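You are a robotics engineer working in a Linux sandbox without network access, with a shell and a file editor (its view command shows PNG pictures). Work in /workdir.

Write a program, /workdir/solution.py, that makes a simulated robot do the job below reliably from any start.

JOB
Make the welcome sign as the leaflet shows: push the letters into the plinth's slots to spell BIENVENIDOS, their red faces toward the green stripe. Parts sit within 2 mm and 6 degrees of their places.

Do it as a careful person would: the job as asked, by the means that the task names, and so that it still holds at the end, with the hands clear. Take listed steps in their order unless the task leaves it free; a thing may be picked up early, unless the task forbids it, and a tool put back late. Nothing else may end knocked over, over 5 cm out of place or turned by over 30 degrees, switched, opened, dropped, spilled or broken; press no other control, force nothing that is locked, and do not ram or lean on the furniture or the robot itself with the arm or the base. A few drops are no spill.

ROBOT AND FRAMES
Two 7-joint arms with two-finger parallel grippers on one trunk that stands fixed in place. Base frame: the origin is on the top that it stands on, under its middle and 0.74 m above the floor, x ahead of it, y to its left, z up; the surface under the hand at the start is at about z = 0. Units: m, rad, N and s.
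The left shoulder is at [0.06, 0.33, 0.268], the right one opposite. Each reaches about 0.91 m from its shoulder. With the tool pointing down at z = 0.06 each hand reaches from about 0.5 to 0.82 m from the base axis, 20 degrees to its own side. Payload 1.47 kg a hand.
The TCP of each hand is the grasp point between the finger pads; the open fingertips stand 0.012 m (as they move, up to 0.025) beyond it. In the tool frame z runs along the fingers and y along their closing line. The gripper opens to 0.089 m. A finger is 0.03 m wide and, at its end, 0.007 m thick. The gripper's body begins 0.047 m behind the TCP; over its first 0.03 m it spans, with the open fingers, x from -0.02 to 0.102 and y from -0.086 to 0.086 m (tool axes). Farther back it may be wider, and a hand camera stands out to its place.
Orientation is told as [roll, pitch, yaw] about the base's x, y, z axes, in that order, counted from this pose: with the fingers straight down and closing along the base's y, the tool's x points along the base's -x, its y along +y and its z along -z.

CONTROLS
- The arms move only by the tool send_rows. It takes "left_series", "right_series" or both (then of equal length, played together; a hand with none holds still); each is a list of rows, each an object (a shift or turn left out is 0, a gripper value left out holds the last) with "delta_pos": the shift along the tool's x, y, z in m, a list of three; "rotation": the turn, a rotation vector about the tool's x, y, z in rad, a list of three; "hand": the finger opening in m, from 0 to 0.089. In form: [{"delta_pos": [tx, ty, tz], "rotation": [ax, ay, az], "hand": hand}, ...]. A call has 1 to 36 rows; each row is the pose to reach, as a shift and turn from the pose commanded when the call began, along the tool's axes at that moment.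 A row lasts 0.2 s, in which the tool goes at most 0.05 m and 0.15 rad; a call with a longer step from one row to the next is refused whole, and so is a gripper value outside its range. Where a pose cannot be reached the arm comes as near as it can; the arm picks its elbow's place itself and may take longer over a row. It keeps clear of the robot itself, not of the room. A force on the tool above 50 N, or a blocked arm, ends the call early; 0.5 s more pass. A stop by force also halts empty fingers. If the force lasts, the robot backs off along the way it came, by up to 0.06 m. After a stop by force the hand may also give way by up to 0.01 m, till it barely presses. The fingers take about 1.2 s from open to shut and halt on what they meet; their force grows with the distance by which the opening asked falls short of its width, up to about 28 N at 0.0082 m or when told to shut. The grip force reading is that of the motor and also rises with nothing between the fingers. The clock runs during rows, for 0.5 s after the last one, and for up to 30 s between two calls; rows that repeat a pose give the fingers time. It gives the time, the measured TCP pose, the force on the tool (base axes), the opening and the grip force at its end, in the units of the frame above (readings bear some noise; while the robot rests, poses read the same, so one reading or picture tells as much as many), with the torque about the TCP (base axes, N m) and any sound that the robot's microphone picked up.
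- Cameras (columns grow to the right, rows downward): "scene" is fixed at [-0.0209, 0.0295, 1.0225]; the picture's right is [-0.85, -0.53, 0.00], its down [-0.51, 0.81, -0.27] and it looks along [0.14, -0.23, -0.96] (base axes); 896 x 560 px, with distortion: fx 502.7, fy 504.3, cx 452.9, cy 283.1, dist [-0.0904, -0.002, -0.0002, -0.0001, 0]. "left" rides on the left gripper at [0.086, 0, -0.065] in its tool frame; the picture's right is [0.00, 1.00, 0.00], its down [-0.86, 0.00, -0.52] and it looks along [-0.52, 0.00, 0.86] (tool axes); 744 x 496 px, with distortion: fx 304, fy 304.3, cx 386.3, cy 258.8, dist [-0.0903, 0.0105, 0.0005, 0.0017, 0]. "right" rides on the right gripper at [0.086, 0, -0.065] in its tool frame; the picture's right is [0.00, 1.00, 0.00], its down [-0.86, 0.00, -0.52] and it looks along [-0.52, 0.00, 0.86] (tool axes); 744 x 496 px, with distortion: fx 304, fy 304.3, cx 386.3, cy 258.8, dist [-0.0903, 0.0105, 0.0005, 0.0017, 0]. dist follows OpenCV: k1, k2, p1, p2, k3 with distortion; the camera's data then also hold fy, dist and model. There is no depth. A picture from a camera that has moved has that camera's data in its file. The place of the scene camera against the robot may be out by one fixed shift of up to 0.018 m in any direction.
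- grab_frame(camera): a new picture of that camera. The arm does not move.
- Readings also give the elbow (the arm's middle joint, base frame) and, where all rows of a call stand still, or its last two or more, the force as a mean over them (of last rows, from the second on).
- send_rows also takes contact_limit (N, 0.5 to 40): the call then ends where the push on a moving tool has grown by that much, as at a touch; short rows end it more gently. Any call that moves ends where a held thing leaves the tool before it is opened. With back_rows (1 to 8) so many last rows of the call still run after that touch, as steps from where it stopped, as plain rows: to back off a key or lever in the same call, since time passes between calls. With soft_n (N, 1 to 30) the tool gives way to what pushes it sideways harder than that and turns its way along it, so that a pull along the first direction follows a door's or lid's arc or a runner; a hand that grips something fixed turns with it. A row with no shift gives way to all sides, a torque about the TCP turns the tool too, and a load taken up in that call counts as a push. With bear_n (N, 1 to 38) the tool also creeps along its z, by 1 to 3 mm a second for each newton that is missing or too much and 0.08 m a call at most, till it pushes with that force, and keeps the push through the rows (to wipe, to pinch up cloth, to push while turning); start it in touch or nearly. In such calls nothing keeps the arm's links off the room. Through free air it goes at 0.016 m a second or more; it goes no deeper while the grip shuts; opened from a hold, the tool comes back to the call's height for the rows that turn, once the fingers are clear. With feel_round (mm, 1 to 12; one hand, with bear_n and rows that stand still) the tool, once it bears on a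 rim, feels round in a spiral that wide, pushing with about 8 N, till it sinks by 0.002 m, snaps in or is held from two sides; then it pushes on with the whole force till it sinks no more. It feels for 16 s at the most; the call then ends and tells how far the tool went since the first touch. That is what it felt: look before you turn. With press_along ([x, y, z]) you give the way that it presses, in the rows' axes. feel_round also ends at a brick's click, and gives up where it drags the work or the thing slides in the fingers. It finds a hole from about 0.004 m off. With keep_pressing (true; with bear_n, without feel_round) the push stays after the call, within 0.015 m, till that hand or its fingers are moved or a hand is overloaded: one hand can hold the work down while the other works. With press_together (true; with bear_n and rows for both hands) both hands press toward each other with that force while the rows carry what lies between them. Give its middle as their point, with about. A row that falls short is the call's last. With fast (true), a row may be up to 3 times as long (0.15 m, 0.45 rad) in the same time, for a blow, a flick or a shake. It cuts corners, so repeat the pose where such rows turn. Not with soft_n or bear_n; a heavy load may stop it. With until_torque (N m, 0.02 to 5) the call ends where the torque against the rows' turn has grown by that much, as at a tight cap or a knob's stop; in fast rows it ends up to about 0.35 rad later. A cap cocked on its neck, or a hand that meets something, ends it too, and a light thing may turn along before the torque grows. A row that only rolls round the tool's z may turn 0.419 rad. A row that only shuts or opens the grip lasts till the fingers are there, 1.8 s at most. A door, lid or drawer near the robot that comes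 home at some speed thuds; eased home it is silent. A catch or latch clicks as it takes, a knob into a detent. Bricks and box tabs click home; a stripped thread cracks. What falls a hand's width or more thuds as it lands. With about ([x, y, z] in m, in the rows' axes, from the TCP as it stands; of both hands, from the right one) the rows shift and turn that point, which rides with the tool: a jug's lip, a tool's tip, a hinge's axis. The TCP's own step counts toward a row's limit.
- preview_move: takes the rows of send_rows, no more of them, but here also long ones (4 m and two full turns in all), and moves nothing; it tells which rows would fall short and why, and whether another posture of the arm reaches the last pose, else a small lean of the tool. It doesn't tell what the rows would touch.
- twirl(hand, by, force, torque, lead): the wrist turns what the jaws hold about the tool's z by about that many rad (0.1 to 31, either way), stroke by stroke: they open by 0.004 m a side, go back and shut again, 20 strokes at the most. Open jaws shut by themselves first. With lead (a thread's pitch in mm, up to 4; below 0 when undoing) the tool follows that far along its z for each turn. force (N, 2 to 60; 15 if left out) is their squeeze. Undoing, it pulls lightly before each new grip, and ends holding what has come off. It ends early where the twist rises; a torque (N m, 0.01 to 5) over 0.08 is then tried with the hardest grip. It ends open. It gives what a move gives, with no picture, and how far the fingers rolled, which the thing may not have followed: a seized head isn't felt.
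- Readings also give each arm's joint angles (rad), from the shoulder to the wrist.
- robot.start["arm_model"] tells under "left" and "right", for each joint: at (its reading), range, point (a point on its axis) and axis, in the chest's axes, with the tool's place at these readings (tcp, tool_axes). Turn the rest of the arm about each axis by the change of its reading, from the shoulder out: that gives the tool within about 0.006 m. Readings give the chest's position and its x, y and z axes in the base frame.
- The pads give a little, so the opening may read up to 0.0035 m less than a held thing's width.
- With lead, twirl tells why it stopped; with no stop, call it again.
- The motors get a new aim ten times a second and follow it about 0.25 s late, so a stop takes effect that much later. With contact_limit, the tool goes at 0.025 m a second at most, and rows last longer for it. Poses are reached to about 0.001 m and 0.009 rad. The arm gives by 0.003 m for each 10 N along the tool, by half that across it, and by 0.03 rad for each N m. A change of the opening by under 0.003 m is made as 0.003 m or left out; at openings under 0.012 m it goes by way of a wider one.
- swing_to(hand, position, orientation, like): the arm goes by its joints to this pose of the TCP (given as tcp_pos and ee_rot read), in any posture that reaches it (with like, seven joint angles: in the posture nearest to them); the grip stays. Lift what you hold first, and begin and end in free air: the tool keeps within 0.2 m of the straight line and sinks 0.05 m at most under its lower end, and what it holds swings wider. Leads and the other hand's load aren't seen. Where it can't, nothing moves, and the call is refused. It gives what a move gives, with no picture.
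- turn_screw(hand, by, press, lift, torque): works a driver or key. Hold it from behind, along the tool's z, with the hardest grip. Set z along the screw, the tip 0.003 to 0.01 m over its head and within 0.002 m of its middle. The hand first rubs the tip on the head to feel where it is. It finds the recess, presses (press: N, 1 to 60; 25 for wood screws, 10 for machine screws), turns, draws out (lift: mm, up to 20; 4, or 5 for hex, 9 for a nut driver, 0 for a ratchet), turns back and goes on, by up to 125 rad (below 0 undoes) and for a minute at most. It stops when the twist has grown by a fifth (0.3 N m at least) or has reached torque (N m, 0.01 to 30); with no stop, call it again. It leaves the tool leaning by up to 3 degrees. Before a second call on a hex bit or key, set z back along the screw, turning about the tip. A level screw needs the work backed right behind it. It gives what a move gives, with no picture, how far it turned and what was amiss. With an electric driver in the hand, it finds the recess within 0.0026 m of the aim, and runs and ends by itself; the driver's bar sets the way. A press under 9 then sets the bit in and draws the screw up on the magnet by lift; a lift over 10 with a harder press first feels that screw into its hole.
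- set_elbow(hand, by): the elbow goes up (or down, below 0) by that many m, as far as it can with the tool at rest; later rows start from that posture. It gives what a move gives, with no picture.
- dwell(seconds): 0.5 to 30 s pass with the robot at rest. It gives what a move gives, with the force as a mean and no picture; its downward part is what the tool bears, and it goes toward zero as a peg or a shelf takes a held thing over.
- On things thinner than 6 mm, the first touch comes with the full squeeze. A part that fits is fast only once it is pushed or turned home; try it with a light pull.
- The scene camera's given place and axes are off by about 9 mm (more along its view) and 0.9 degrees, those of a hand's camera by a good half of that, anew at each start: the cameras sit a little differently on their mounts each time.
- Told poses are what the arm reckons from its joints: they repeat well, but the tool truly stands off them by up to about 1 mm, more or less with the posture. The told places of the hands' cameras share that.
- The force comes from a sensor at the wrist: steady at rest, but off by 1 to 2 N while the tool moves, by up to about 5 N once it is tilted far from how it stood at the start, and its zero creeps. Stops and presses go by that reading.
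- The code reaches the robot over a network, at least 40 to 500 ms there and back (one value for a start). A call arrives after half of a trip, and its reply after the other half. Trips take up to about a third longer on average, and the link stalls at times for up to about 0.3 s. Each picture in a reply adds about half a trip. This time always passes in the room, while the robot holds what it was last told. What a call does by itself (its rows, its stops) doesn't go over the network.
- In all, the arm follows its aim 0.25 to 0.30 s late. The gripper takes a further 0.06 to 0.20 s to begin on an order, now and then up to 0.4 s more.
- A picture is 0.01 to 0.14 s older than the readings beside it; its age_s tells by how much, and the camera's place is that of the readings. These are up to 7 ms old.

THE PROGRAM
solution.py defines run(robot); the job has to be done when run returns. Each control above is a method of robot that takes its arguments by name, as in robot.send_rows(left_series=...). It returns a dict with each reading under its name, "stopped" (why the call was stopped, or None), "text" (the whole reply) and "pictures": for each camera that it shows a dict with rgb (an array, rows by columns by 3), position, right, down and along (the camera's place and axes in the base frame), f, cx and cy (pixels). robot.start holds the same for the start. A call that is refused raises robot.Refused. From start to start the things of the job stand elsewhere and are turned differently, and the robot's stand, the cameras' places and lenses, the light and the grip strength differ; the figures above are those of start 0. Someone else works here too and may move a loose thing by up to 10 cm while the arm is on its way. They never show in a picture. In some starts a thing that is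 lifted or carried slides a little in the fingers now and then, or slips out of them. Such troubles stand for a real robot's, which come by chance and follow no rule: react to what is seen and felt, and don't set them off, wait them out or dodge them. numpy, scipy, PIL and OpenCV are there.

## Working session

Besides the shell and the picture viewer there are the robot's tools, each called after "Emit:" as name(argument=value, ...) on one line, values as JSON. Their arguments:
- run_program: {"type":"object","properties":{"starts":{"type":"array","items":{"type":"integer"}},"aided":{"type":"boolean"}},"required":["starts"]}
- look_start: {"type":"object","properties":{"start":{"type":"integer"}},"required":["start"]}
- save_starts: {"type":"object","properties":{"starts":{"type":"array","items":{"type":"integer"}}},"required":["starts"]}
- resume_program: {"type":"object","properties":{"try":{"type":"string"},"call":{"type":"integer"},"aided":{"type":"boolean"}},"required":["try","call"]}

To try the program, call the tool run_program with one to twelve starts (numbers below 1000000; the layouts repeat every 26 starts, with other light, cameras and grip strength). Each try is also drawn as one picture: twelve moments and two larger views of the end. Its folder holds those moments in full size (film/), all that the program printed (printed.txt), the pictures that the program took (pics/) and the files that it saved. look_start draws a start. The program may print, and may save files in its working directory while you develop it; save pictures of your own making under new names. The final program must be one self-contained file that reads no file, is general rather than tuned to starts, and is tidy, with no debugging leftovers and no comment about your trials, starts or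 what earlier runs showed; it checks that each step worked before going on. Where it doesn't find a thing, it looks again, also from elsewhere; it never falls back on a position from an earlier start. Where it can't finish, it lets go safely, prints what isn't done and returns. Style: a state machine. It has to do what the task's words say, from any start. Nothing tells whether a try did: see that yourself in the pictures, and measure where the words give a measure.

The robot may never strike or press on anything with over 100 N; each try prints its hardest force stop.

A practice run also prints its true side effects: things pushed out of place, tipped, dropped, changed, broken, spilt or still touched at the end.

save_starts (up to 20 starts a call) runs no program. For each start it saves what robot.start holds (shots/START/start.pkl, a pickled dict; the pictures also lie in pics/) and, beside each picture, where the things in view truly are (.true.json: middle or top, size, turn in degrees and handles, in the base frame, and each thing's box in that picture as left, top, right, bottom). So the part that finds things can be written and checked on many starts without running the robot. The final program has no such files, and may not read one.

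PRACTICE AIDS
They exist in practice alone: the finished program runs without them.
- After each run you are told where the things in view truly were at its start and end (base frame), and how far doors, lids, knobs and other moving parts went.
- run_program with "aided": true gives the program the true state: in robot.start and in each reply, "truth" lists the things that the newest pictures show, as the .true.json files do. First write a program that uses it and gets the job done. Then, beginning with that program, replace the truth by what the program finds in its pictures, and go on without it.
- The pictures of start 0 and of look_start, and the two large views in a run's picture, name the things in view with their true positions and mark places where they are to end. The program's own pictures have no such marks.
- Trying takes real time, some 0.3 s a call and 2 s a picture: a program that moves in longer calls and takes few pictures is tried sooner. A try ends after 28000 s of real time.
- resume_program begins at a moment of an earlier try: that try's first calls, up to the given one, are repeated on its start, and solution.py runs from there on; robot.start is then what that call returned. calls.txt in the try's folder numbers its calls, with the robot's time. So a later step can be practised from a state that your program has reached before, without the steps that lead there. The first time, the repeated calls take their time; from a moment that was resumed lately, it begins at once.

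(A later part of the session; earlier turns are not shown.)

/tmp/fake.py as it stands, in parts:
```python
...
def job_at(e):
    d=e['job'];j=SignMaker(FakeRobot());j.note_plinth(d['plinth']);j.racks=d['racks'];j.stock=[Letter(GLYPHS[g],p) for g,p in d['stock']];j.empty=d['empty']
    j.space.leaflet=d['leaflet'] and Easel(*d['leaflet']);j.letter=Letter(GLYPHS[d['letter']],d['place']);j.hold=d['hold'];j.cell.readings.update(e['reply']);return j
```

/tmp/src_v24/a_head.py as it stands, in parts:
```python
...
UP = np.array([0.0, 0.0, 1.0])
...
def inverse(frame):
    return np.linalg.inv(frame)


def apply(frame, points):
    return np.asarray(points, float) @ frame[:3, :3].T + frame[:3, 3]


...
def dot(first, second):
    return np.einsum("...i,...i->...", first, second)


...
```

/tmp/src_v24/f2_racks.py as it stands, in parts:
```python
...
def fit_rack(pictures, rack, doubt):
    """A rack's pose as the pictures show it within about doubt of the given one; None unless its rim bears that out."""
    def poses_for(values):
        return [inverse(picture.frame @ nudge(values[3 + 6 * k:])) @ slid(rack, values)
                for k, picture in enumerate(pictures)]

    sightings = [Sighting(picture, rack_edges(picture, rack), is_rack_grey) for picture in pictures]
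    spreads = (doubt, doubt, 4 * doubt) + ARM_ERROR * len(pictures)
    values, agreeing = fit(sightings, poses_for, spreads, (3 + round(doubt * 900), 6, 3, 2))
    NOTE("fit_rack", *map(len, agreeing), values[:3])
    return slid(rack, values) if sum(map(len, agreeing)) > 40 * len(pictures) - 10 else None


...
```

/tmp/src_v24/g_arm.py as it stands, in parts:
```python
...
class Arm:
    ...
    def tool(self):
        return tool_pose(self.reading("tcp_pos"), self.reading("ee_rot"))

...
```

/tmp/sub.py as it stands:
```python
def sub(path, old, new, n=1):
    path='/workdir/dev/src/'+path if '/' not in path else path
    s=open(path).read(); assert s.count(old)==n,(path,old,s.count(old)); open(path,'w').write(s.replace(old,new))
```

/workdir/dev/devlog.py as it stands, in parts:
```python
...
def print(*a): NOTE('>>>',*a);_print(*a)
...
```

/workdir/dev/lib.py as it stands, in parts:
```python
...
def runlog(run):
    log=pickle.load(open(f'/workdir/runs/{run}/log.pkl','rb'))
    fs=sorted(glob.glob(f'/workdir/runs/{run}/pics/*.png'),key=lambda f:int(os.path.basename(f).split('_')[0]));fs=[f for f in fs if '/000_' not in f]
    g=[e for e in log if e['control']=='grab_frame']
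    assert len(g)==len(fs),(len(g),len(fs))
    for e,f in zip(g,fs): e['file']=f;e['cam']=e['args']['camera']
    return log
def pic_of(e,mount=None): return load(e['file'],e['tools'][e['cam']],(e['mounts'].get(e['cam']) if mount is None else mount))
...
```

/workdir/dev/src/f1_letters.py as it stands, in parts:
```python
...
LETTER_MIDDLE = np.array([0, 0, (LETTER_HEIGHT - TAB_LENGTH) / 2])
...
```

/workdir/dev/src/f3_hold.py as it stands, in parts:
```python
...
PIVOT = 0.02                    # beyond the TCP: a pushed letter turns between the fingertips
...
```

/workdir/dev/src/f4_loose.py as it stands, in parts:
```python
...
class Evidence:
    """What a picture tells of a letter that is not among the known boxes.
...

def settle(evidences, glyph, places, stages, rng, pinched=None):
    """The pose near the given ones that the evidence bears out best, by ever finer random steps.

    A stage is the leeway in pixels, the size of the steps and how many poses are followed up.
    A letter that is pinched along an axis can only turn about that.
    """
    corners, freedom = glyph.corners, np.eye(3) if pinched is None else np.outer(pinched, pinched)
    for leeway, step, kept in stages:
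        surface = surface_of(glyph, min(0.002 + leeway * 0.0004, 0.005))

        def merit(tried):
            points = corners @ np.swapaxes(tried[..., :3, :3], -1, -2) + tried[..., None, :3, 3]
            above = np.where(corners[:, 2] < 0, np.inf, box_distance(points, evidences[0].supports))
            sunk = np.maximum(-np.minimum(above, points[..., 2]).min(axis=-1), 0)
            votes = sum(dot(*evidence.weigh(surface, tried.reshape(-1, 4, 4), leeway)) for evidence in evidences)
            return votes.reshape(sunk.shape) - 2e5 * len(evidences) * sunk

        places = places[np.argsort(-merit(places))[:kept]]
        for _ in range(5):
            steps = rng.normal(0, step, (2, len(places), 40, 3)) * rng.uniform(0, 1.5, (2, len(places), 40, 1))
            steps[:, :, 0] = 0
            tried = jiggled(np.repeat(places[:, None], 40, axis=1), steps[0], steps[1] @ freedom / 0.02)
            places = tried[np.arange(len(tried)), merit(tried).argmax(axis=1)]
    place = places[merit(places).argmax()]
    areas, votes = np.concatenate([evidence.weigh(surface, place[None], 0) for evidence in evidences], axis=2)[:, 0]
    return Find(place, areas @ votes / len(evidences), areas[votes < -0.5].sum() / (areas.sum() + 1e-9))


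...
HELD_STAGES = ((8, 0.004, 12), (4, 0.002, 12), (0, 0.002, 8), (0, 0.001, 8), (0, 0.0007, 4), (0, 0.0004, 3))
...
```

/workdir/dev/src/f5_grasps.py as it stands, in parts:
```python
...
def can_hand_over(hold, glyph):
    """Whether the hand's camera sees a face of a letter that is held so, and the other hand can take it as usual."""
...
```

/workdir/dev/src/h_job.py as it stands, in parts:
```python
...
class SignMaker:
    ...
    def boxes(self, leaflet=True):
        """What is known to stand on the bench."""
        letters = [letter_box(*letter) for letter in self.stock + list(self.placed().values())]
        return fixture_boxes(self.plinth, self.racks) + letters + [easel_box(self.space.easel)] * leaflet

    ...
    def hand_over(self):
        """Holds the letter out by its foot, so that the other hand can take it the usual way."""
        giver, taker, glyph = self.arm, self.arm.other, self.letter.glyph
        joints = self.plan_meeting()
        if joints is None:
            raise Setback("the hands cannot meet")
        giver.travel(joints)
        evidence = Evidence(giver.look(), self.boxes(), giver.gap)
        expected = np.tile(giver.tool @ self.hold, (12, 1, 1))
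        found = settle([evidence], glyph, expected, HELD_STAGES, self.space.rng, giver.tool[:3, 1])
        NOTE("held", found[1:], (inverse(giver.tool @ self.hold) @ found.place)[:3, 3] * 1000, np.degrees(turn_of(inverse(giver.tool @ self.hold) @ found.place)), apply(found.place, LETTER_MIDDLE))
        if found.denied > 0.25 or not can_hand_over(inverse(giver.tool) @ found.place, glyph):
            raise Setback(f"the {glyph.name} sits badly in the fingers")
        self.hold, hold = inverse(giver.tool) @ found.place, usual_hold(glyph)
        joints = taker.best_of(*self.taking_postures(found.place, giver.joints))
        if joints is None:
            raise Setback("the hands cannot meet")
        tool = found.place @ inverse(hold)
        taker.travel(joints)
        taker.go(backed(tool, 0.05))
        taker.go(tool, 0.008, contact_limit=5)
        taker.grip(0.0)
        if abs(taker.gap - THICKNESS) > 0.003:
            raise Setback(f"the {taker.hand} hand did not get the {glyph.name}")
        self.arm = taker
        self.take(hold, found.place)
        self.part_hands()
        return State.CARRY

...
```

View /workdir/dev/m1.png

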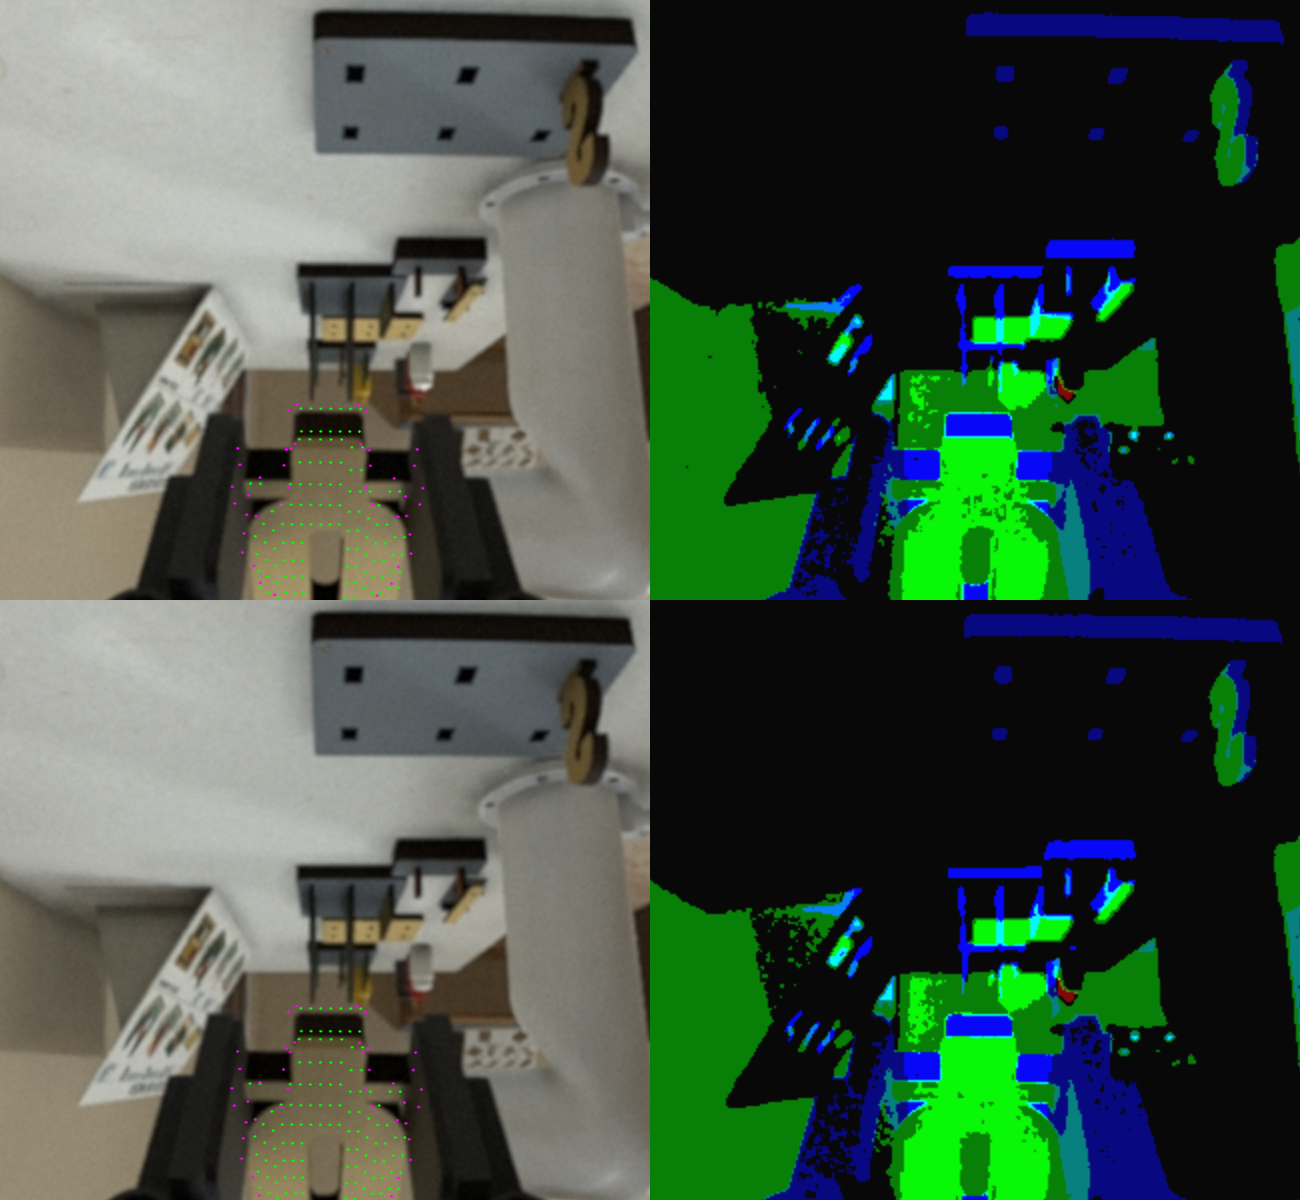

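```bash
cd /workdir; python3 - <<'EOF'
exec(open('/tmp/sub.py').read())
sub('f4_loose.py','''def settle(evidences, glyph, places, stages, rng, pinched=None):
    """The pose near the given ones that the evidence bears out best, by ever finer random steps.

    A stage is the leeway in pixels, the size of the steps and how many poses are followed up.
    A letter that is pinched along an axis can only turn about that.
    """
    corners, freedom = glyph.corners, np.eye(3) if pinched is None else np.outer(pinched, pinched)
''','''def settle(evidences, glyph, places, stages, rng, tool=None):
    """The pose near the given ones that the evidence bears out best, by ever finer random steps.

    A stage is the leeway in pixels, the size of the steps and how many poses are followed up.
    A letter that a tool holds can only turn about the closing line, and hardly slides.
    """
    corners, freedom, stiffness, pinch = glyph.corners, np.eye(3), 0, np.zeros(3)
    if tool is not None:
        freedom, stiffness, pinch = np.outer(tool[:3, 1], tool[:3, 1]), STIFF, apply(tool, PIVOT * UP)
    pinched = apply(inverse(places[0]), pinch)
''')
sub('f4_loose.py','''            return votes.reshape(sunk.shape) - 2e5 * len(evidences) * sunk
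''','''            slide = tried[..., :3, :3] @ pinched + tried[..., :3, 3] - pinch
            return votes.reshape(sunk.shape) - 2e5 * len(evidences) * sunk - stiffness * dot(slide, slide)
''')
sub('h_job.py','HELD_STAGES, self.space.rng, giver.tool[:3, 1])','HELD_STAGES, self.space.rng, giver.tool)')
sub('f2_racks.py','> 40 * len(pictures) - 10','> 40 * len(pictures) - 20')
EOF
cat > /tmp/t7.py <<'EOF'
exec(open('/workdir/dev/lib.py').read());exec(open('/tmp/fake.py').read())
def NOTE(*a):pass
for d in sorted(glob.glob('/workdir/runs/0[12]*')):
    if not os.path.exists(d+'/notes.txt') or '\nheld' not in open(d+'/notes.txt').read(): continue
    try: log=runlog(os.path.basename(d))
    except Exception as ex: print(d,ex);continue
    for e in log:
        if e['control']!='grab_frame' or e['job'].get('hold') is None or abs(e['job']['hold'][1,0])<0.9: continue
        try: j=job_at(e)
        except Exception as ex: print('skip',ex);continue
        p=pic_of(e);g=j.letter.glyph
        ev=Evidence(p,j.boxes(),e['gaps'][e['cam']]);exp=p.tool@j.hold
        T=[t for t in e['reply'].get('truth',[]) if 'letter' in t['name'] and np.linalg.norm(np.array(t['centre'])-apply(exp,LETTER_MIDDLE))<0.04]
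        ref=np.array(T[0]['centre']) if T else apply(exp,LETTER_MIDDLE)
        out=[]
        err=lambda P:'%s'%np.round((apply(P,LETTER_MIDDLE)-ref)@p.tool[:3,:3]*1000,1)+('%4.0f'%(np.degrees(np.arccos(P[2,2]))-T[0]['tilt']) if T else '')
        for STIFF in (0,5e6,2e7):
            f=settle([ev],g,np.tile(exp,(12,1,1)),HELD_STAGES,j.space.rng,p.tool);out.append(err(f.place)+' %.2f'%f.denied+'YN'[not can_hand_over(inverse(p.tool)@f.place,g)])
        print(d[-11:],e['n'],g.name,'T' if T else '-',err(exp),'|',' | '.join(out))
EOF
python3 /tmp/t7.py
```

```text
skip 'empty'
skip 'empty'
skip 'empty'
skip 'empty'
skip 'empty'
skip 'empty'
/021_start5 251 V T [ 0.   0.8 -0.1]   0 | [ 0.5  0.7 -0.2]  -1 0.02Y | [ 0.6  0.7 -0.1]  -0 0.02Y | [ 0.4  0.7 -0.1]  -1 0.02Y
22_start110 304 V - [0. 0. 0.] | [ 1. -0. -1.] 0.02Y | [ 1. -0. -1.] 0.02Y | [ 0.4 -0.1 -0.4] 0.01Y
22_start111 381 O - [0. 0. 0.] | [ 1.3 -0.3 -1.4] 0.02Y | [ 0.  -0.2 -0.5] 0.03Y | [ 0.  -0.2 -0.4] 0.03Y
22_start118 390 S - [0. 0. 0.] | [ 3.8  0.1 -3.3] 0.12N | [ 1.4 -0.2 -1.3] 0.11Y | [ 0.6 -0.2 -0.6] 0.11Y
22_start118 439 S - [0. 0. 0.] | [ 4.2 -0.1 -3.2] 0.08Y | [ 0.4 -0.4 -0.4] 0.07Y | [-0.  -0.4 -0.1] 0.07Y
22_start118 485 S - [0. 0. 0.] | [ 3.5  0.1 -2.7] 0.07Y | [ 2.8  0.1 -2.1] 0.08Y | [ 0.1  0.  -0.4] 0.07Y
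22_start118 524 S - [0. 0. 0.] | [ 3.4  0.  -2.7] 0.07Y | [ 2.5 -0.  -2.1] 0.07Y | [ 0.1 -0.3 -0.4] 0.07Y
22_start118 593 S - [0. 0. 0.] | [ 4.3 -0.1 -3.4] 0.08Y | [ 0.9 -0.3 -0.9] 0.08Y | [ 0.2 -0.3 -0.3] 0.07Y
22_start118 632 S - [0. 0. 0.] | [ 4.3  0.1 -3.3] 0.07Y | [ 2.8 -0.  -2.3] 0.07Y | [-0.  -0.4 -0.3] 0.07Y
22_start118 682 S - [0. 0. 0.] | [ 4.5 -0.  -2. ] 0.09Y | [ 0.3 -0.4  0.8] 0.08Y | [ 0.3 -0.4  0.9] 0.08Y
22_start118 728 S - [0. 0. 0.] | [ 3.9  0.1 -2.8] 0.08Y | [ 3.1  0.1 -2.2] 0.08Y | [-0.  -0.3  0.1] 0.07Y
22_start118 767 S - [0. 0. 0.] | [ 3.8  0.  -3. ] 0.08Y | [ 0.7 -0.4 -0.8] 0.07Y | [ 0.2 -0.3 -0.4] 0.07Y
22_start118 810 S - [0. 0. 0.] | [ 3.6  0.1 -3.4] 0.07Y | [ 1.7 -0.1 -2. ] 0.07Y | [-0.5 -0.2 -0.6] 0.07Y
22_start118 851 S - [0. 0. 0.] | [ 4.3  0.1 -2.9] 0.07Y | [ 1.3 -0.2 -1. ] 0.07Y | [ 0.2 -0.4 -0.3] 0.07Y
22_start118 890 S - [0. 0. 0.] | [ 3.1  0.1 -2.4] 0.07Y | [ 0.5 -0.4 -0.7] 0.07Y | [-0.2 -0.4 -0.2] 0.07Y
22_start118 934 S - [0. 0. 0.] | [ 3.8  0.1 -3.5] 0.08Y | [ 2.7  0.  -2.8] 0.08Y | [-0.1 -0.3 -1. ] 0.07Y
22_start118 980 S - [0. 0. 0.] | [ 4.1  0.  -1.7] 0.09Y | [ 0.2 -0.4  1.1] 0.08Y | [ 0.2 -0.4  1.1] 0.08Y
22_start118 1022 S - [0. 0. 0.] | [ 3.5 -0.  -1.4] 0.09Y | [ 2.3 -0.  -0.5] 0.08Y | [ 0.7 -0.1  0.7] 0.08Y
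22_start118 1072 S - [0. 0. 0.] | [ 4.4 -0.1 -3.8] 0.08Y | [ 0.  -0.4 -0.7] 0.07Y | [-0.1 -0.4 -0.6] 0.07Y
22_start118 1110 S - [0. 0. 0.] | [ 4.5 -0.2 -3.6] 0.08Y | [ 2.7 -0.1 -2.3] 0.08Y | [-0.  -0.4 -0.3] 0.08Y
22_start118 1147 S - [0. 0. 0.] | [ 3.8  0.1 -2.9] 0.08Y | [ 3.1  0.1 -2.4] 0.08Y | [ 0.2 -0.3 -0.4] 0.07Y
22_start118 1185 S - [0. 0. 0.] | [ 4.7  0.1 -3.6] 0.07Y | [-0.2 -0.4 -0.3] 0.07Y | [ 0.1 -0.4 -0.5] 0.07Y
22_start118 1224 S - [0. 0. 0.] | [ 3.6  0.1 -1.5] 0.08Y | [-0.1 -0.3  1.1] 0.07Y | [-0.  -0.3  1.1] 0.07Y
23_start116 645 D - [0. 0. 0.] | [ 3.4  0.  -3. ] 0.03Y | [ 1.6  0.1 -1.5] 0.02Y | [ 0.6  0.1 -0.7] 0.02Y
23_start116 725 O - [0. 0. 0.] | [ 4.2 -0.2 -4. ] 0.04Y | [ 1.   0.1 -1.8] 0.04Y | [ 0.   0.1 -0.8] 0.04Y
23_start118 372 O - [0. 0. 0.] | [ 0.8 -0.4 -0.2] 0.05Y | [ 0.2 -0.3  0.5] 0.05Y | [ 0.3 -0.3  0.6] 0.06Y
24_start131 178 N - [0. 0. 0.] | [ 2.3 -0.6 -3.2] 0.01Y | [ 0.4 -0.3 -1. ] 0.01Y | [-0.1 -0.2 -0.5] 0.01Y
24_start131 400 O - [0. 0. 0.] | [-1.4  0.1  0.7] 0.04Y | [-1.2  0.2  0.8] 0.04Y | [-0.8  0.3  0.4] 0.05Y
27_start145 499 O T [-0.1  0.6 -0.8]  -3 | [ 7.9  0.4 -6.7]   4 0.06N | [ 1.3  0.7 -1.4]   0 0.04Y | [ 0.3  0.6 -0.5]  -0 0.04Y
27_start145 539 O T [ 0.8 -0.1 -0.5]   0 | [ 7.3 -0.5 -6.9]   4 0.05N | [ 1.1 -0.8 -1.9]   1 0.04Y | [ 0.3 -0.7 -1.2]   0 0.05Y
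27_start145 578 O T [ 0.2  0.1 -0.3]  -0 | [ 5.6  0.1 -5.5]   3 0.05Y | [ 0.9 -0.4 -1.6]   1 0.04Y | [-0.  -0.3 -0.7]   0 0.04Y
```

```bash
cd /workdir/dev; grep -n "STIFF" -r src; cat final.sh; cat build.sh; wc -l src/*
```

```text
src/f4_loose.py:191:        freedom, stiffness, pinch = np.outer(tool[:3, 1], tool[:3, 1]), STIFF, apply(tool, PIVOT * UP)
#!/bin/bash
# builds the clean solution.py
cd /workdir; cat dev/src/*.py | grep -v '^\s*NOTE(' | sed -e :a -e '/^\n*$/{$d;N;ba' -e '}' > solution.py; python3 -m py_compile solution.py
python3 - <<'PY'
import ast,re
s=open('/workdir/solution.py').read()
for i,l in enumerate(s.split('\n'),1):
    if len(l)>120: print('long',i,len(l),l.strip()[:90])
    if l.rstrip()!=l: print('trail',i)
t=ast.parse(s)
defs=set()
for n in ast.walk(t):
    if isinstance(n,(ast.FunctionDef,ast.ClassDef)): defs.add(n.name)
    if isinstance(n,ast.Name) and isinstance(n.ctx,ast.Store): defs.add(n.id)
    if isinstance(n,ast.Attribute) and isinstance(n.ctx,ast.Store): defs.add(n.attr)
    if isinstance(n,ast.alias): defs.add(n.asname or n.name)
    if isinstance(n,ast.arg): defs.add(n.arg)
uses=set()
for n in ast.walk(t):
    if isinstance(n,ast.Name) and isinstance(n.ctx,ast.Load): uses.add(n.id)
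    if isinstance(n,ast.Attribute) and isinstance(n.ctx,ast.Load): uses.add(n.attr)
print('unused',sorted(d for d in defs-uses if d.upper() not in uses))
import builtins
print('undefined',sorted(n.id for n in ast.walk(t) if isinstance(n,ast.Name) and isinstance(n.ctx,ast.Load) and n.id not in defs and not hasattr(builtins,n.id)))
for f in ast.walk(t):
    if isinstance(f,ast.FunctionDef):
        st={n.id for n in ast.walk(f) if isinstance(n,ast.Name) and isinstance(n.ctx,ast.Store)}|{a.arg for a in f.args.args}
        ld={n.id for n in ast.walk(f) if isinstance(n,ast.Name) and isinstance(n.ctx,ast.Load)}
        if st-ld-{'_','self'}: print('unused local',f.name,st-ld-{'_','self'})
print(len(s.split('\n')),'lines')
PY
#!/bin/bash
# usage: build.sh [extra files...]  -> solution.py
cd /workdir; cat dev/src/*.py "$@" > solution.py; python3 -m py_compile solution.py
    83 src/a_head.py
   143 src/b_kin.py
   180 src/c_plan.py
   192 src/d_vision.py
   140 src/e_plinth.py
    96 src/f1_letters.py
    98 src/f2_racks.py
    81 src/f3_hold.py
   260 src/f4_loose.py
   167 src/f5_grasps.py
   169 src/g_arm.py
   700 src/h_job.py
  2309 total
```

```bash
cd /workdir/dev; cat src/a_head.py; cat src/f4_loose.py
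```

```text
"""Builds the BIENVENIDOS sign: takes the letters from their racks and pushes them into the plinth.

Units are m, rad and N.  A pose is a 4 x 4 matrix in the robot's base frame.
"""
from collections import namedtuple
from enum import Enum, auto
from itertools import islice, product

import cv2
import numpy as np
from scipy.optimize import least_squares, linear_sum_assignment
from scipy.sparse.csgraph import dijkstra
from scipy.spatial.transform import Rotation

HANDS = ("left", "right")
UP = np.array([0.0, 0.0, 1.0])


# ---------------------------------------------------------------------------------------------
# Poses
# ---------------------------------------------------------------------------------------------

TOOL_DOWN = np.diag([-1.0, 1.0, -1.0])


def pose(shift=(0, 0, 0), turn=(0, 0, 0)):
    """The pose with this shift and this rotation vector."""
    result = np.eye(4)
    result[:3, :3] = cv2.Rodrigues(np.array(turn, float))[0]
    result[:3, 3] = shift
    return result


def tool_pose(position, angles):
    """The pose of a tool that is told as a position and roll, pitch and yaw."""
    result = pose(position)
    result[:3, :3] = Rotation.from_euler("xyz", angles).as_matrix() @ TOOL_DOWN
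    return result


def shifted(frame, shift):
    return pose(shift) @ frame


def raised(frame, height):
    return shifted(frame, height * UP)


def inverse(frame):
    return np.linalg.inv(frame)


def apply(frame, points):
    return np.asarray(points, float) @ frame[:3, :3].T + frame[:3, 3]


def turn_of(frame):
    return Rotation.from_matrix(frame[:3, :3]).as_rotvec()


def apart(first, second):
    """The distance and the angle between two poses."""
    step = inverse(first) @ second
    return np.linalg.norm(step[:3, 3]), np.linalg.norm(turn_of(step))


def unit(vectors):
    return vectors / (np.linalg.norm(vectors, axis=-1, keepdims=True) + 1e-12)


def dot(first, second):
    return np.einsum("...i,...i->...", first, second)


def lattice(*axes):
    """All combinations of the values along each axis, as an array of points."""
    return np.stack(np.meshgrid(*axes, indexing="ij"), axis=-1)


def wrap(angle):
    return (angle + np.pi) % (2 * np.pi) - np.pi


# ---------------------------------------------------------------------------------------------
# Finding a loose letter among the known things
# ---------------------------------------------------------------------------------------------

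RED_PAINT, BARE_WOOD, DARK_EDGE = range(3)
ANY_COLOUR = [RED_PAINT, BARE_WOOD, DARK_EDGE]
PRINT_WIDTH = 0.372             # of the red print in the middle of the leaflet

# A box: the pose of its middle, its half lengths, and which of the letters' colours it may show.
Box = namedtuple("Box", "frame half colours")


def box(frame, corner, opposite, colours=ANY_COLOUR):
    return Box(frame @ pose(np.add(corner, opposite) / 2), abs(np.subtract(corner, opposite)) / 2, colours)


def slab(top, length, width, depth, colours):
    return box(top, (-length / 2, -width / 2, -depth), (length / 2, width / 2, 0), colours)


def box_distance(points, boxes):
    """How far each point is from the nearest box; below zero inside of one."""
    least = np.full(points.shape[:-1], np.inf)
    for frame, half, _ in boxes:
        beyond = abs(apply(inverse(frame), points)) - half
        outside = np.linalg.norm(np.maximum(beyond, 0), axis=-1)
        least = np.minimum(least, outside + np.minimum(beyond.max(axis=-1), 0))
    return least


def letter_box(glyph, place):
    return box(place, (-glyph.half_width, -THICKNESS / 2, 0), (glyph.half_width, THICKNESS / 2, LETTER_HEIGHT))


def fixture_boxes(plinth, racks):
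    slots = [seat(plinth, x) for x in SLOT_X] + [seat(rack, *spot) for rack in racks for spot in RACK_SLOTS]
    return ([box(np.eye(4), (-3, -3, -0.01), (-0.01, 3, 0)),
             slab(plinth, PLINTH_LENGTH, PLINTH_WIDTH, 0.0005, [BARE_WOOD]),
             slab(raised(plinth, -0.0005), PLINTH_LENGTH, PLINTH_WIDTH, PLINTH_HEIGHT, [DARK_EDGE])]
            + [slab(rack, RACK_LENGTH, RACK_WIDTH, 0.0005, []) for rack in racks]
            + [slab(raised(rack, -0.0005), RACK_LENGTH, RACK_WIDTH, RACK_HEIGHT, [DARK_EDGE]) for rack in racks]
            + [slab(slot, SLOT_LENGTH, SLOT_WIDTH, 0.001, [BARE_WOOD, DARK_EDGE]) for slot in slots])


def easel_box(easel):
    face = easel.foot @ pose(turn=(LEAFLET_SLOPE, 0, 0))
    return box(face, (-easel.half_width, 0, -0.1), (easel.half_width, LEAFLET_LENGTH, 0.001))


def fingertip(gap):
    """How far the fingertips stand beyond the TCP: the fingers swing on links."""
    return np.sqrt(0.055 ** 2 - (gap / 2 - 0.009) ** 2) - 0.03


def gripper_boxes(tool, gap):
    tip, inner = fingertip(gap), gap / 2
    joints = ((0, 0.017, 0, FINGER_THICKNESS), (0.017, 0.037, 0, 0.011), (0.037, 0.054, 0, 0.021),
              (0.054, 0.1, -inner, 0.038))
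    fingers = [box(tool, (-FINGER_WIDTH / 2, side * (inner + inside), tip - start),
                   (FINGER_WIDTH / 2, side * (inner + outside), tip - end))
               for start, end, inside, outside in joints for side in (-1, 1)]
    return fingers + [box(tool, (-0.022, -0.05, -0.077), (0.022, 0.05, -0.047)),
                      box(tool, (-0.04, -0.055, -0.15), (0.04, 0.055, -0.077)),
                      box(tool, (0.06, -0.025, -0.11), (0.105, 0.025, -0.047))]


def cast(picture, boxes):
    """For each pixel, how far off the nearest box is and which colours it may show, with some leeway."""
    pixels = lattice(*(np.arange(0.5, size, 2) for size in picture.size)).transpose(1, 0, 2)
    rays, eye = picture.rays(pixels).T.astype(np.float32), picture.frame[:3, 3]
    depth, colours = np.full(rays.shape[1], 9, np.float32), np.zeros((rays.shape[1], 3), np.uint8)
    for frame, half, shown in boxes:
        start = apply(inverse(frame), eye)[:, None].astype(np.float32)
        slopes = 1 / (frame[:3, :3].T.astype(np.float32) @ rays + 1e-9)
        middle, spread = -start * slopes, abs(slopes) * half[:, None].astype(np.float32)
        enter, leave = (middle - spread).max(axis=0), (middle + spread).min(axis=0)
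        hit = (enter > 0) & (enter < leave) & (enter < depth)
        depth[hit], colours[hit] = enter[hit], np.isin(ANY_COLOUR, shown)
    depth = cv2.erode(depth.reshape(pixels.shape[:2]), np.ones((3, 3)))
    colours = cv2.dilate(colours.reshape(*pixels.shape[:2], 3), np.ones((5, 5)))
    return [cv2.resize(image, tuple(picture.size), interpolation=cv2.INTER_NEAREST) for image in (depth, colours)]


class Evidence:
    """What a picture tells of a letter that is not among the known boxes.

    A letter's colour speaks for it where the boxes do not explain it; any other colour speaks against it.
    """

    def __init__(self, picture, boxes, gap):
        self.picture = picture
        self.supports = [support for support in boxes if support.colours == [DARK_EDGE]]
        self.depth, expected = cast(picture, boxes + gripper_boxes(picture.tool, gap))
        rgb = cv2.GaussianBlur(picture.rgb, (0, 0), 0.6)
        light = np.maximum(rgb[..., 0], 1.3 * rgb[..., 1])
        line = (light < 0.6 * cv2.morphologyEx(light, cv2.MORPH_CLOSE, np.ones((11, 11)))) & ~is_green(rgb)
        seen = np.stack((is_red(rgb), is_tan(rgb), line | is_brown(rgb)), axis=-1)
        self.news = (seen & (expected == 0)).astype(np.float32)
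        seen[..., BARE_WOOD] = is_tan(rgb, 0.82)        # wood with a sheen on it looks like the walls
        self.votes = self.news - ~seen
        self.softened = {}

    def soft_votes(self, leeway):
        """The votes for points that may be this many pixels off, with the depth of the known things."""
        if leeway not in self.softened:
            votes = cv2.dilate(self.votes, np.ones((leeway // 2 * 2 + 1,) * 2))
            self.softened[leeway] = np.dstack((cv2.GaussianBlur(votes, (0, 0), 0.7 + leeway / 2), self.depth))
        return self.softened[leeway]

    def weigh(self, surface, places, leeway):
        """How many pixels each patch of a letter's surface would cover at each place, and their votes."""
        seen_from = (inverse(self.picture.frame) @ places).astype(np.float32)
        axes = seen_from[:, :3, :3].transpose(0, 2, 1)
        points = surface.points @ axes + seen_from[:, None, :3, 3]
        distances = np.linalg.norm(points, axis=-1)
        found = sample(self.soft_votes(leeway), self.picture.pixels(points))
        areas = -dot(surface.areas @ axes, points) / distances ** 3 * self.picture.focal.prod()
        areas *= (areas > 0) & (distances < found[..., 3] + 0.004)
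        return areas, found[:, np.arange(len(surface.colours)), surface.colours]


def find_leaflet(evidences, guess):
    """The easel on whose face the pictures agree about the leaflet's red print; None if they do not."""
    face = lattice(np.arange(-0.45, 0.45, 0.004), np.arange(0.02, LEAFLET_LENGTH, 0.004), [0]).reshape(-1, 3)
    face = apply(pose(turn=(LEAFLET_SLOPE, 0, 0)), face)
    inks = [cv2.GaussianBlur(evidence.news[..., RED_PAINT], (0, 0), 1.5) for evidence in evidences]

    def agreement(foot):
        points = apply(foot, face)
        ink = np.array([sample(image, evidence.picture.project(points)) for image, evidence in zip(inks, evidences)])
        return (ink.sum(axis=0) ** 2 - (ink ** 2).sum(axis=0)) / 2

    foot = guess
    for step, shifts, turns in ((0.008, 14, 10), (0.002, 4, 4)):
        tried = lattice([0], np.arange(-shifts, shifts + 1) * step, np.arange(-turns, turns + 1) * step * 5)
        foot = max((slid(foot, values) for values in tried.reshape(-1, 3)), key=lambda at: agreement(at).sum())
    printed = np.sort(face[agreement(foot) > 0.5, 0])
    NOTE("leaflet", len(printed), printed[[3, -4]] if len(printed) > 8 else None)
    if len(printed) < 80 or printed[-4] - printed[3] > LEAFLET_WIDTH:
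        return None
    first, last = printed[[3, -4]]
    doubt = abs(PRINT_WIDTH - (last - first)) + 0.002
    return Easel(slid(foot, ((first + last) / 2, 0, 0)), (LEAFLET_WIDTH + doubt) / 2)


# Patches of a letter's surface: where they are, their areas as outward vectors, their colours.
Surface = namedtuple("Surface", "points areas colours")


def surface_of(glyph, spacing):
    flat = lattice(np.arange(-0.0195, 0.02, spacing), np.arange(spacing / 2 - TAB_LENGTH, LETTER_HEIGHT, spacing))
    flat = flat.reshape(-1, 2)
    tab = (flat[:, 1] < 0) & (abs(flat[:, 0]) < TAB_WIDTH / 2)
    flat, tab = (column[tab | (glyph.depth_inside(flat) > 0)] for column in (flat, tab))
    parts = [(on_side(flat, side), np.tile((0, side * spacing ** 2, 0), (len(flat), 1)),
              np.where(tab | (side == BACK), BARE_WOOD, RED_PAINT)) for side in (FRONT, BACK)]
    outline = np.vstack((glyph.loops[0][:1], TAB, glyph.loops[0][1:]))
    for loop in [outline] + glyph.loops[1:]:
        loop = np.vstack((loop, loop[:1]))
        run = np.append(0, np.cumsum(np.linalg.norm(np.diff(loop, axis=0), axis=1)))
        ends = np.column_stack([np.interp(np.linspace(0, run[-1], int(run[-1] / spacing)), run, axis)
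                                for axis in loop.T])
        for side in (-0.5, 0.5):
            outward = on_side(np.diff(ends, axis=0)[:, ::-1] * (1, -1), 0) * THICKNESS / 2
            parts.append((on_side((ends[1:] + ends[:-1]) / 2, side), outward, np.full(len(outward), DARK_EDGE)))
    points, areas, colours = map(np.concatenate, zip(*parts))
    return Surface(points.astype(np.float32), areas.astype(np.float32), colours)


def jiggled(places, shifts, turns):
    """Letters' poses, shifted and turned about their middles by amounts in the base frame."""
    moved = places @ pose(LETTER_MIDDLE)
    rotations = Rotation.from_rotvec(turns.reshape(-1, 3)).as_matrix().reshape(*turns.shape, 3)
    moved[..., :3, :3] = rotations @ moved[..., :3, :3]
    moved[..., :3, 3] += shifts
    return moved @ pose(-LETTER_MIDDLE)


# A letter's pose, the votes for it in each picture, and the share of its surface that the pictures deny.
Find = namedtuple("Find", "place votes denied")


def settle(evidences, glyph, places, stages, rng, tool=None):
    """The pose near the given ones that the evidence bears out best, by ever finer random steps.

    A stage is the leeway in pixels, the size of the steps and how many poses are followed up.
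    A letter that a tool holds can only turn about the closing line, and hardly slides.
    """
    corners, freedom, stiffness, pinch = glyph.corners, np.eye(3), 0, np.zeros(3)
    if tool is not None:
        freedom, stiffness, pinch = np.outer(tool[:3, 1], tool[:3, 1]), STIFF, apply(tool, PIVOT * UP)
    pinched = apply(inverse(places[0]), pinch)
    for leeway, step, kept in stages:
        surface = surface_of(glyph, min(0.002 + leeway * 0.0004, 0.005))

        def merit(tried):
            points = corners @ np.swapaxes(tried[..., :3, :3], -1, -2) + tried[..., None, :3, 3]
            above = np.where(corners[:, 2] < 0, np.inf, box_distance(points, evidences[0].supports))
            sunk = np.maximum(-np.minimum(above, points[..., 2]).min(axis=-1), 0)
            votes = sum(dot(*evidence.weigh(surface, tried.reshape(-1, 4, 4), leeway)) for evidence in evidences)
            slide = tried[..., :3, :3] @ pinched + tried[..., :3, 3] - pinch
            return votes.reshape(sunk.shape) - 2e5 * len(evidences) * sunk - stiffness * dot(slide, slide)

        places = places[np.argsort(-merit(places))[:kept]]
        for _ in range(5):
            steps = rng.normal(0, step, (2, len(places), 40, 3)) * rng.uniform(0, 1.5, (2, len(places), 40, 1))
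            steps[:, :, 0] = 0
            tried = jiggled(np.repeat(places[:, None], 40, axis=1), steps[0], steps[1] @ freedom / 0.02)
            places = tried[np.arange(len(tried)), merit(tried).argmax(axis=1)]
    place = places[merit(places).argmax()]
    areas, votes = np.concatenate([evidence.weigh(surface, place[None], 0) for evidence in evidences], axis=2)[:, 0]
    return Find(place, areas @ votes / len(evidences), areas[votes < -0.5].sum() / (areas.sum() + 1e-9))


ROUGH_STAGES = ((8, 0.005, 40), (4, 0.003, 16))
FINE_STAGES = ((2, 0.0015, 12), (0, 0.0008, 8), (0, 0.0004, 3))
HELD_STAGES = ((8, 0.004, 12), (4, 0.002, 12), (0, 0.002, 8), (0, 0.001, 8), (0, 0.0007, 4), (0, 0.0004, 3))


def likely_spots(evidences, around, within):
    """The points where the pictures show most of the letters' colours unexplained, the likeliest first."""
    span = np.arange(-within, within, 0.006)
    grid = lattice(around[0] + span, around[1] + span, (0.005, 0.024, 0.043, 0.06, 0.075)).reshape(-1, 3)
    total, seen = np.zeros(len(grid)), np.zeros(len(grid))
    for evidence in evidences:
        news = cv2.GaussianBlur(evidence.news @ np.float32((1, 1, 0.5)), (0, 0), 9)
        found = sample(np.dstack((news, evidence.depth)), evidence.picture.project(grid))
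        visible = np.linalg.norm(grid - evidence.picture.frame[:3, 3], axis=1) < found[:, 1] + 0.01
        total, seen = total + np.sqrt(found[:, 0]) * visible, seen + visible
    scores, spots = total / (seen + 0.5), []
    while scores.max() > 0.12 and len(spots) < 4:
        spots.append(grid[scores.argmax()])
        scores[np.linalg.norm(grid[:, :2] - spots[-1][:2], axis=1) < 0.035] = 0
    return spots


def levelled(place):
    """A letter that seems to lie nearly flat on the bench, a rack or the plinth lies quite flat."""
    middle, normal = apply(place, LETTER_MIDDLE), place[:3, 1] * np.sign(place[2, 1])
    for level in np.array((0, RACK_HEIGHT, PLINTH_HEIGHT)) + THICKNESS / 2:
        if normal[2] > np.cos(0.1) and abs(middle[2] - level) < 0.002:
            return pose((*middle[:2], level), np.cross(normal, UP)) @ pose(-middle) @ place
    return place


def locate(evidences, glyph, spot, rng):
    """The letter's pose near a spot: flat, upright, on its side or leaning."""
    rests = Rotation.create_group("O").as_matrix()
    yaws = Rotation.from_rotvec(np.outer(np.radians(np.arange(0, 90, 10)), UP)).as_matrix()
    turns = np.concatenate((np.tile((yaws[:, None] @ rests).reshape(-1, 3, 3), (8, 1, 1)),
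                            Rotation.from_quat(rng.normal(size=(1000, 4))).as_matrix()))
    places = np.tile(np.eye(4), (len(turns), 1, 1))
    places[:, :3, :3] = turns
    places[:, :3, 3] = spot - turns @ LETTER_MIDDLE + rng.normal(0, 0.007, (len(turns), 3))
    rough = settle(evidences, glyph, places, ROUGH_STAGES + FINE_STAGES[:1], rng).place
    flips = [pose(middle, np.pi * axis) @ pose(-middle) for axis in np.eye(4, 3)
             for middle in (LETTER_MIDDLE, LETTER_HEIGHT / 2 * UP)]
    return settle(evidences, glyph, np.repeat(rough @ flips, 2, axis=0), ROUGH_STAGES[1:] + FINE_STAGES, rng)
```

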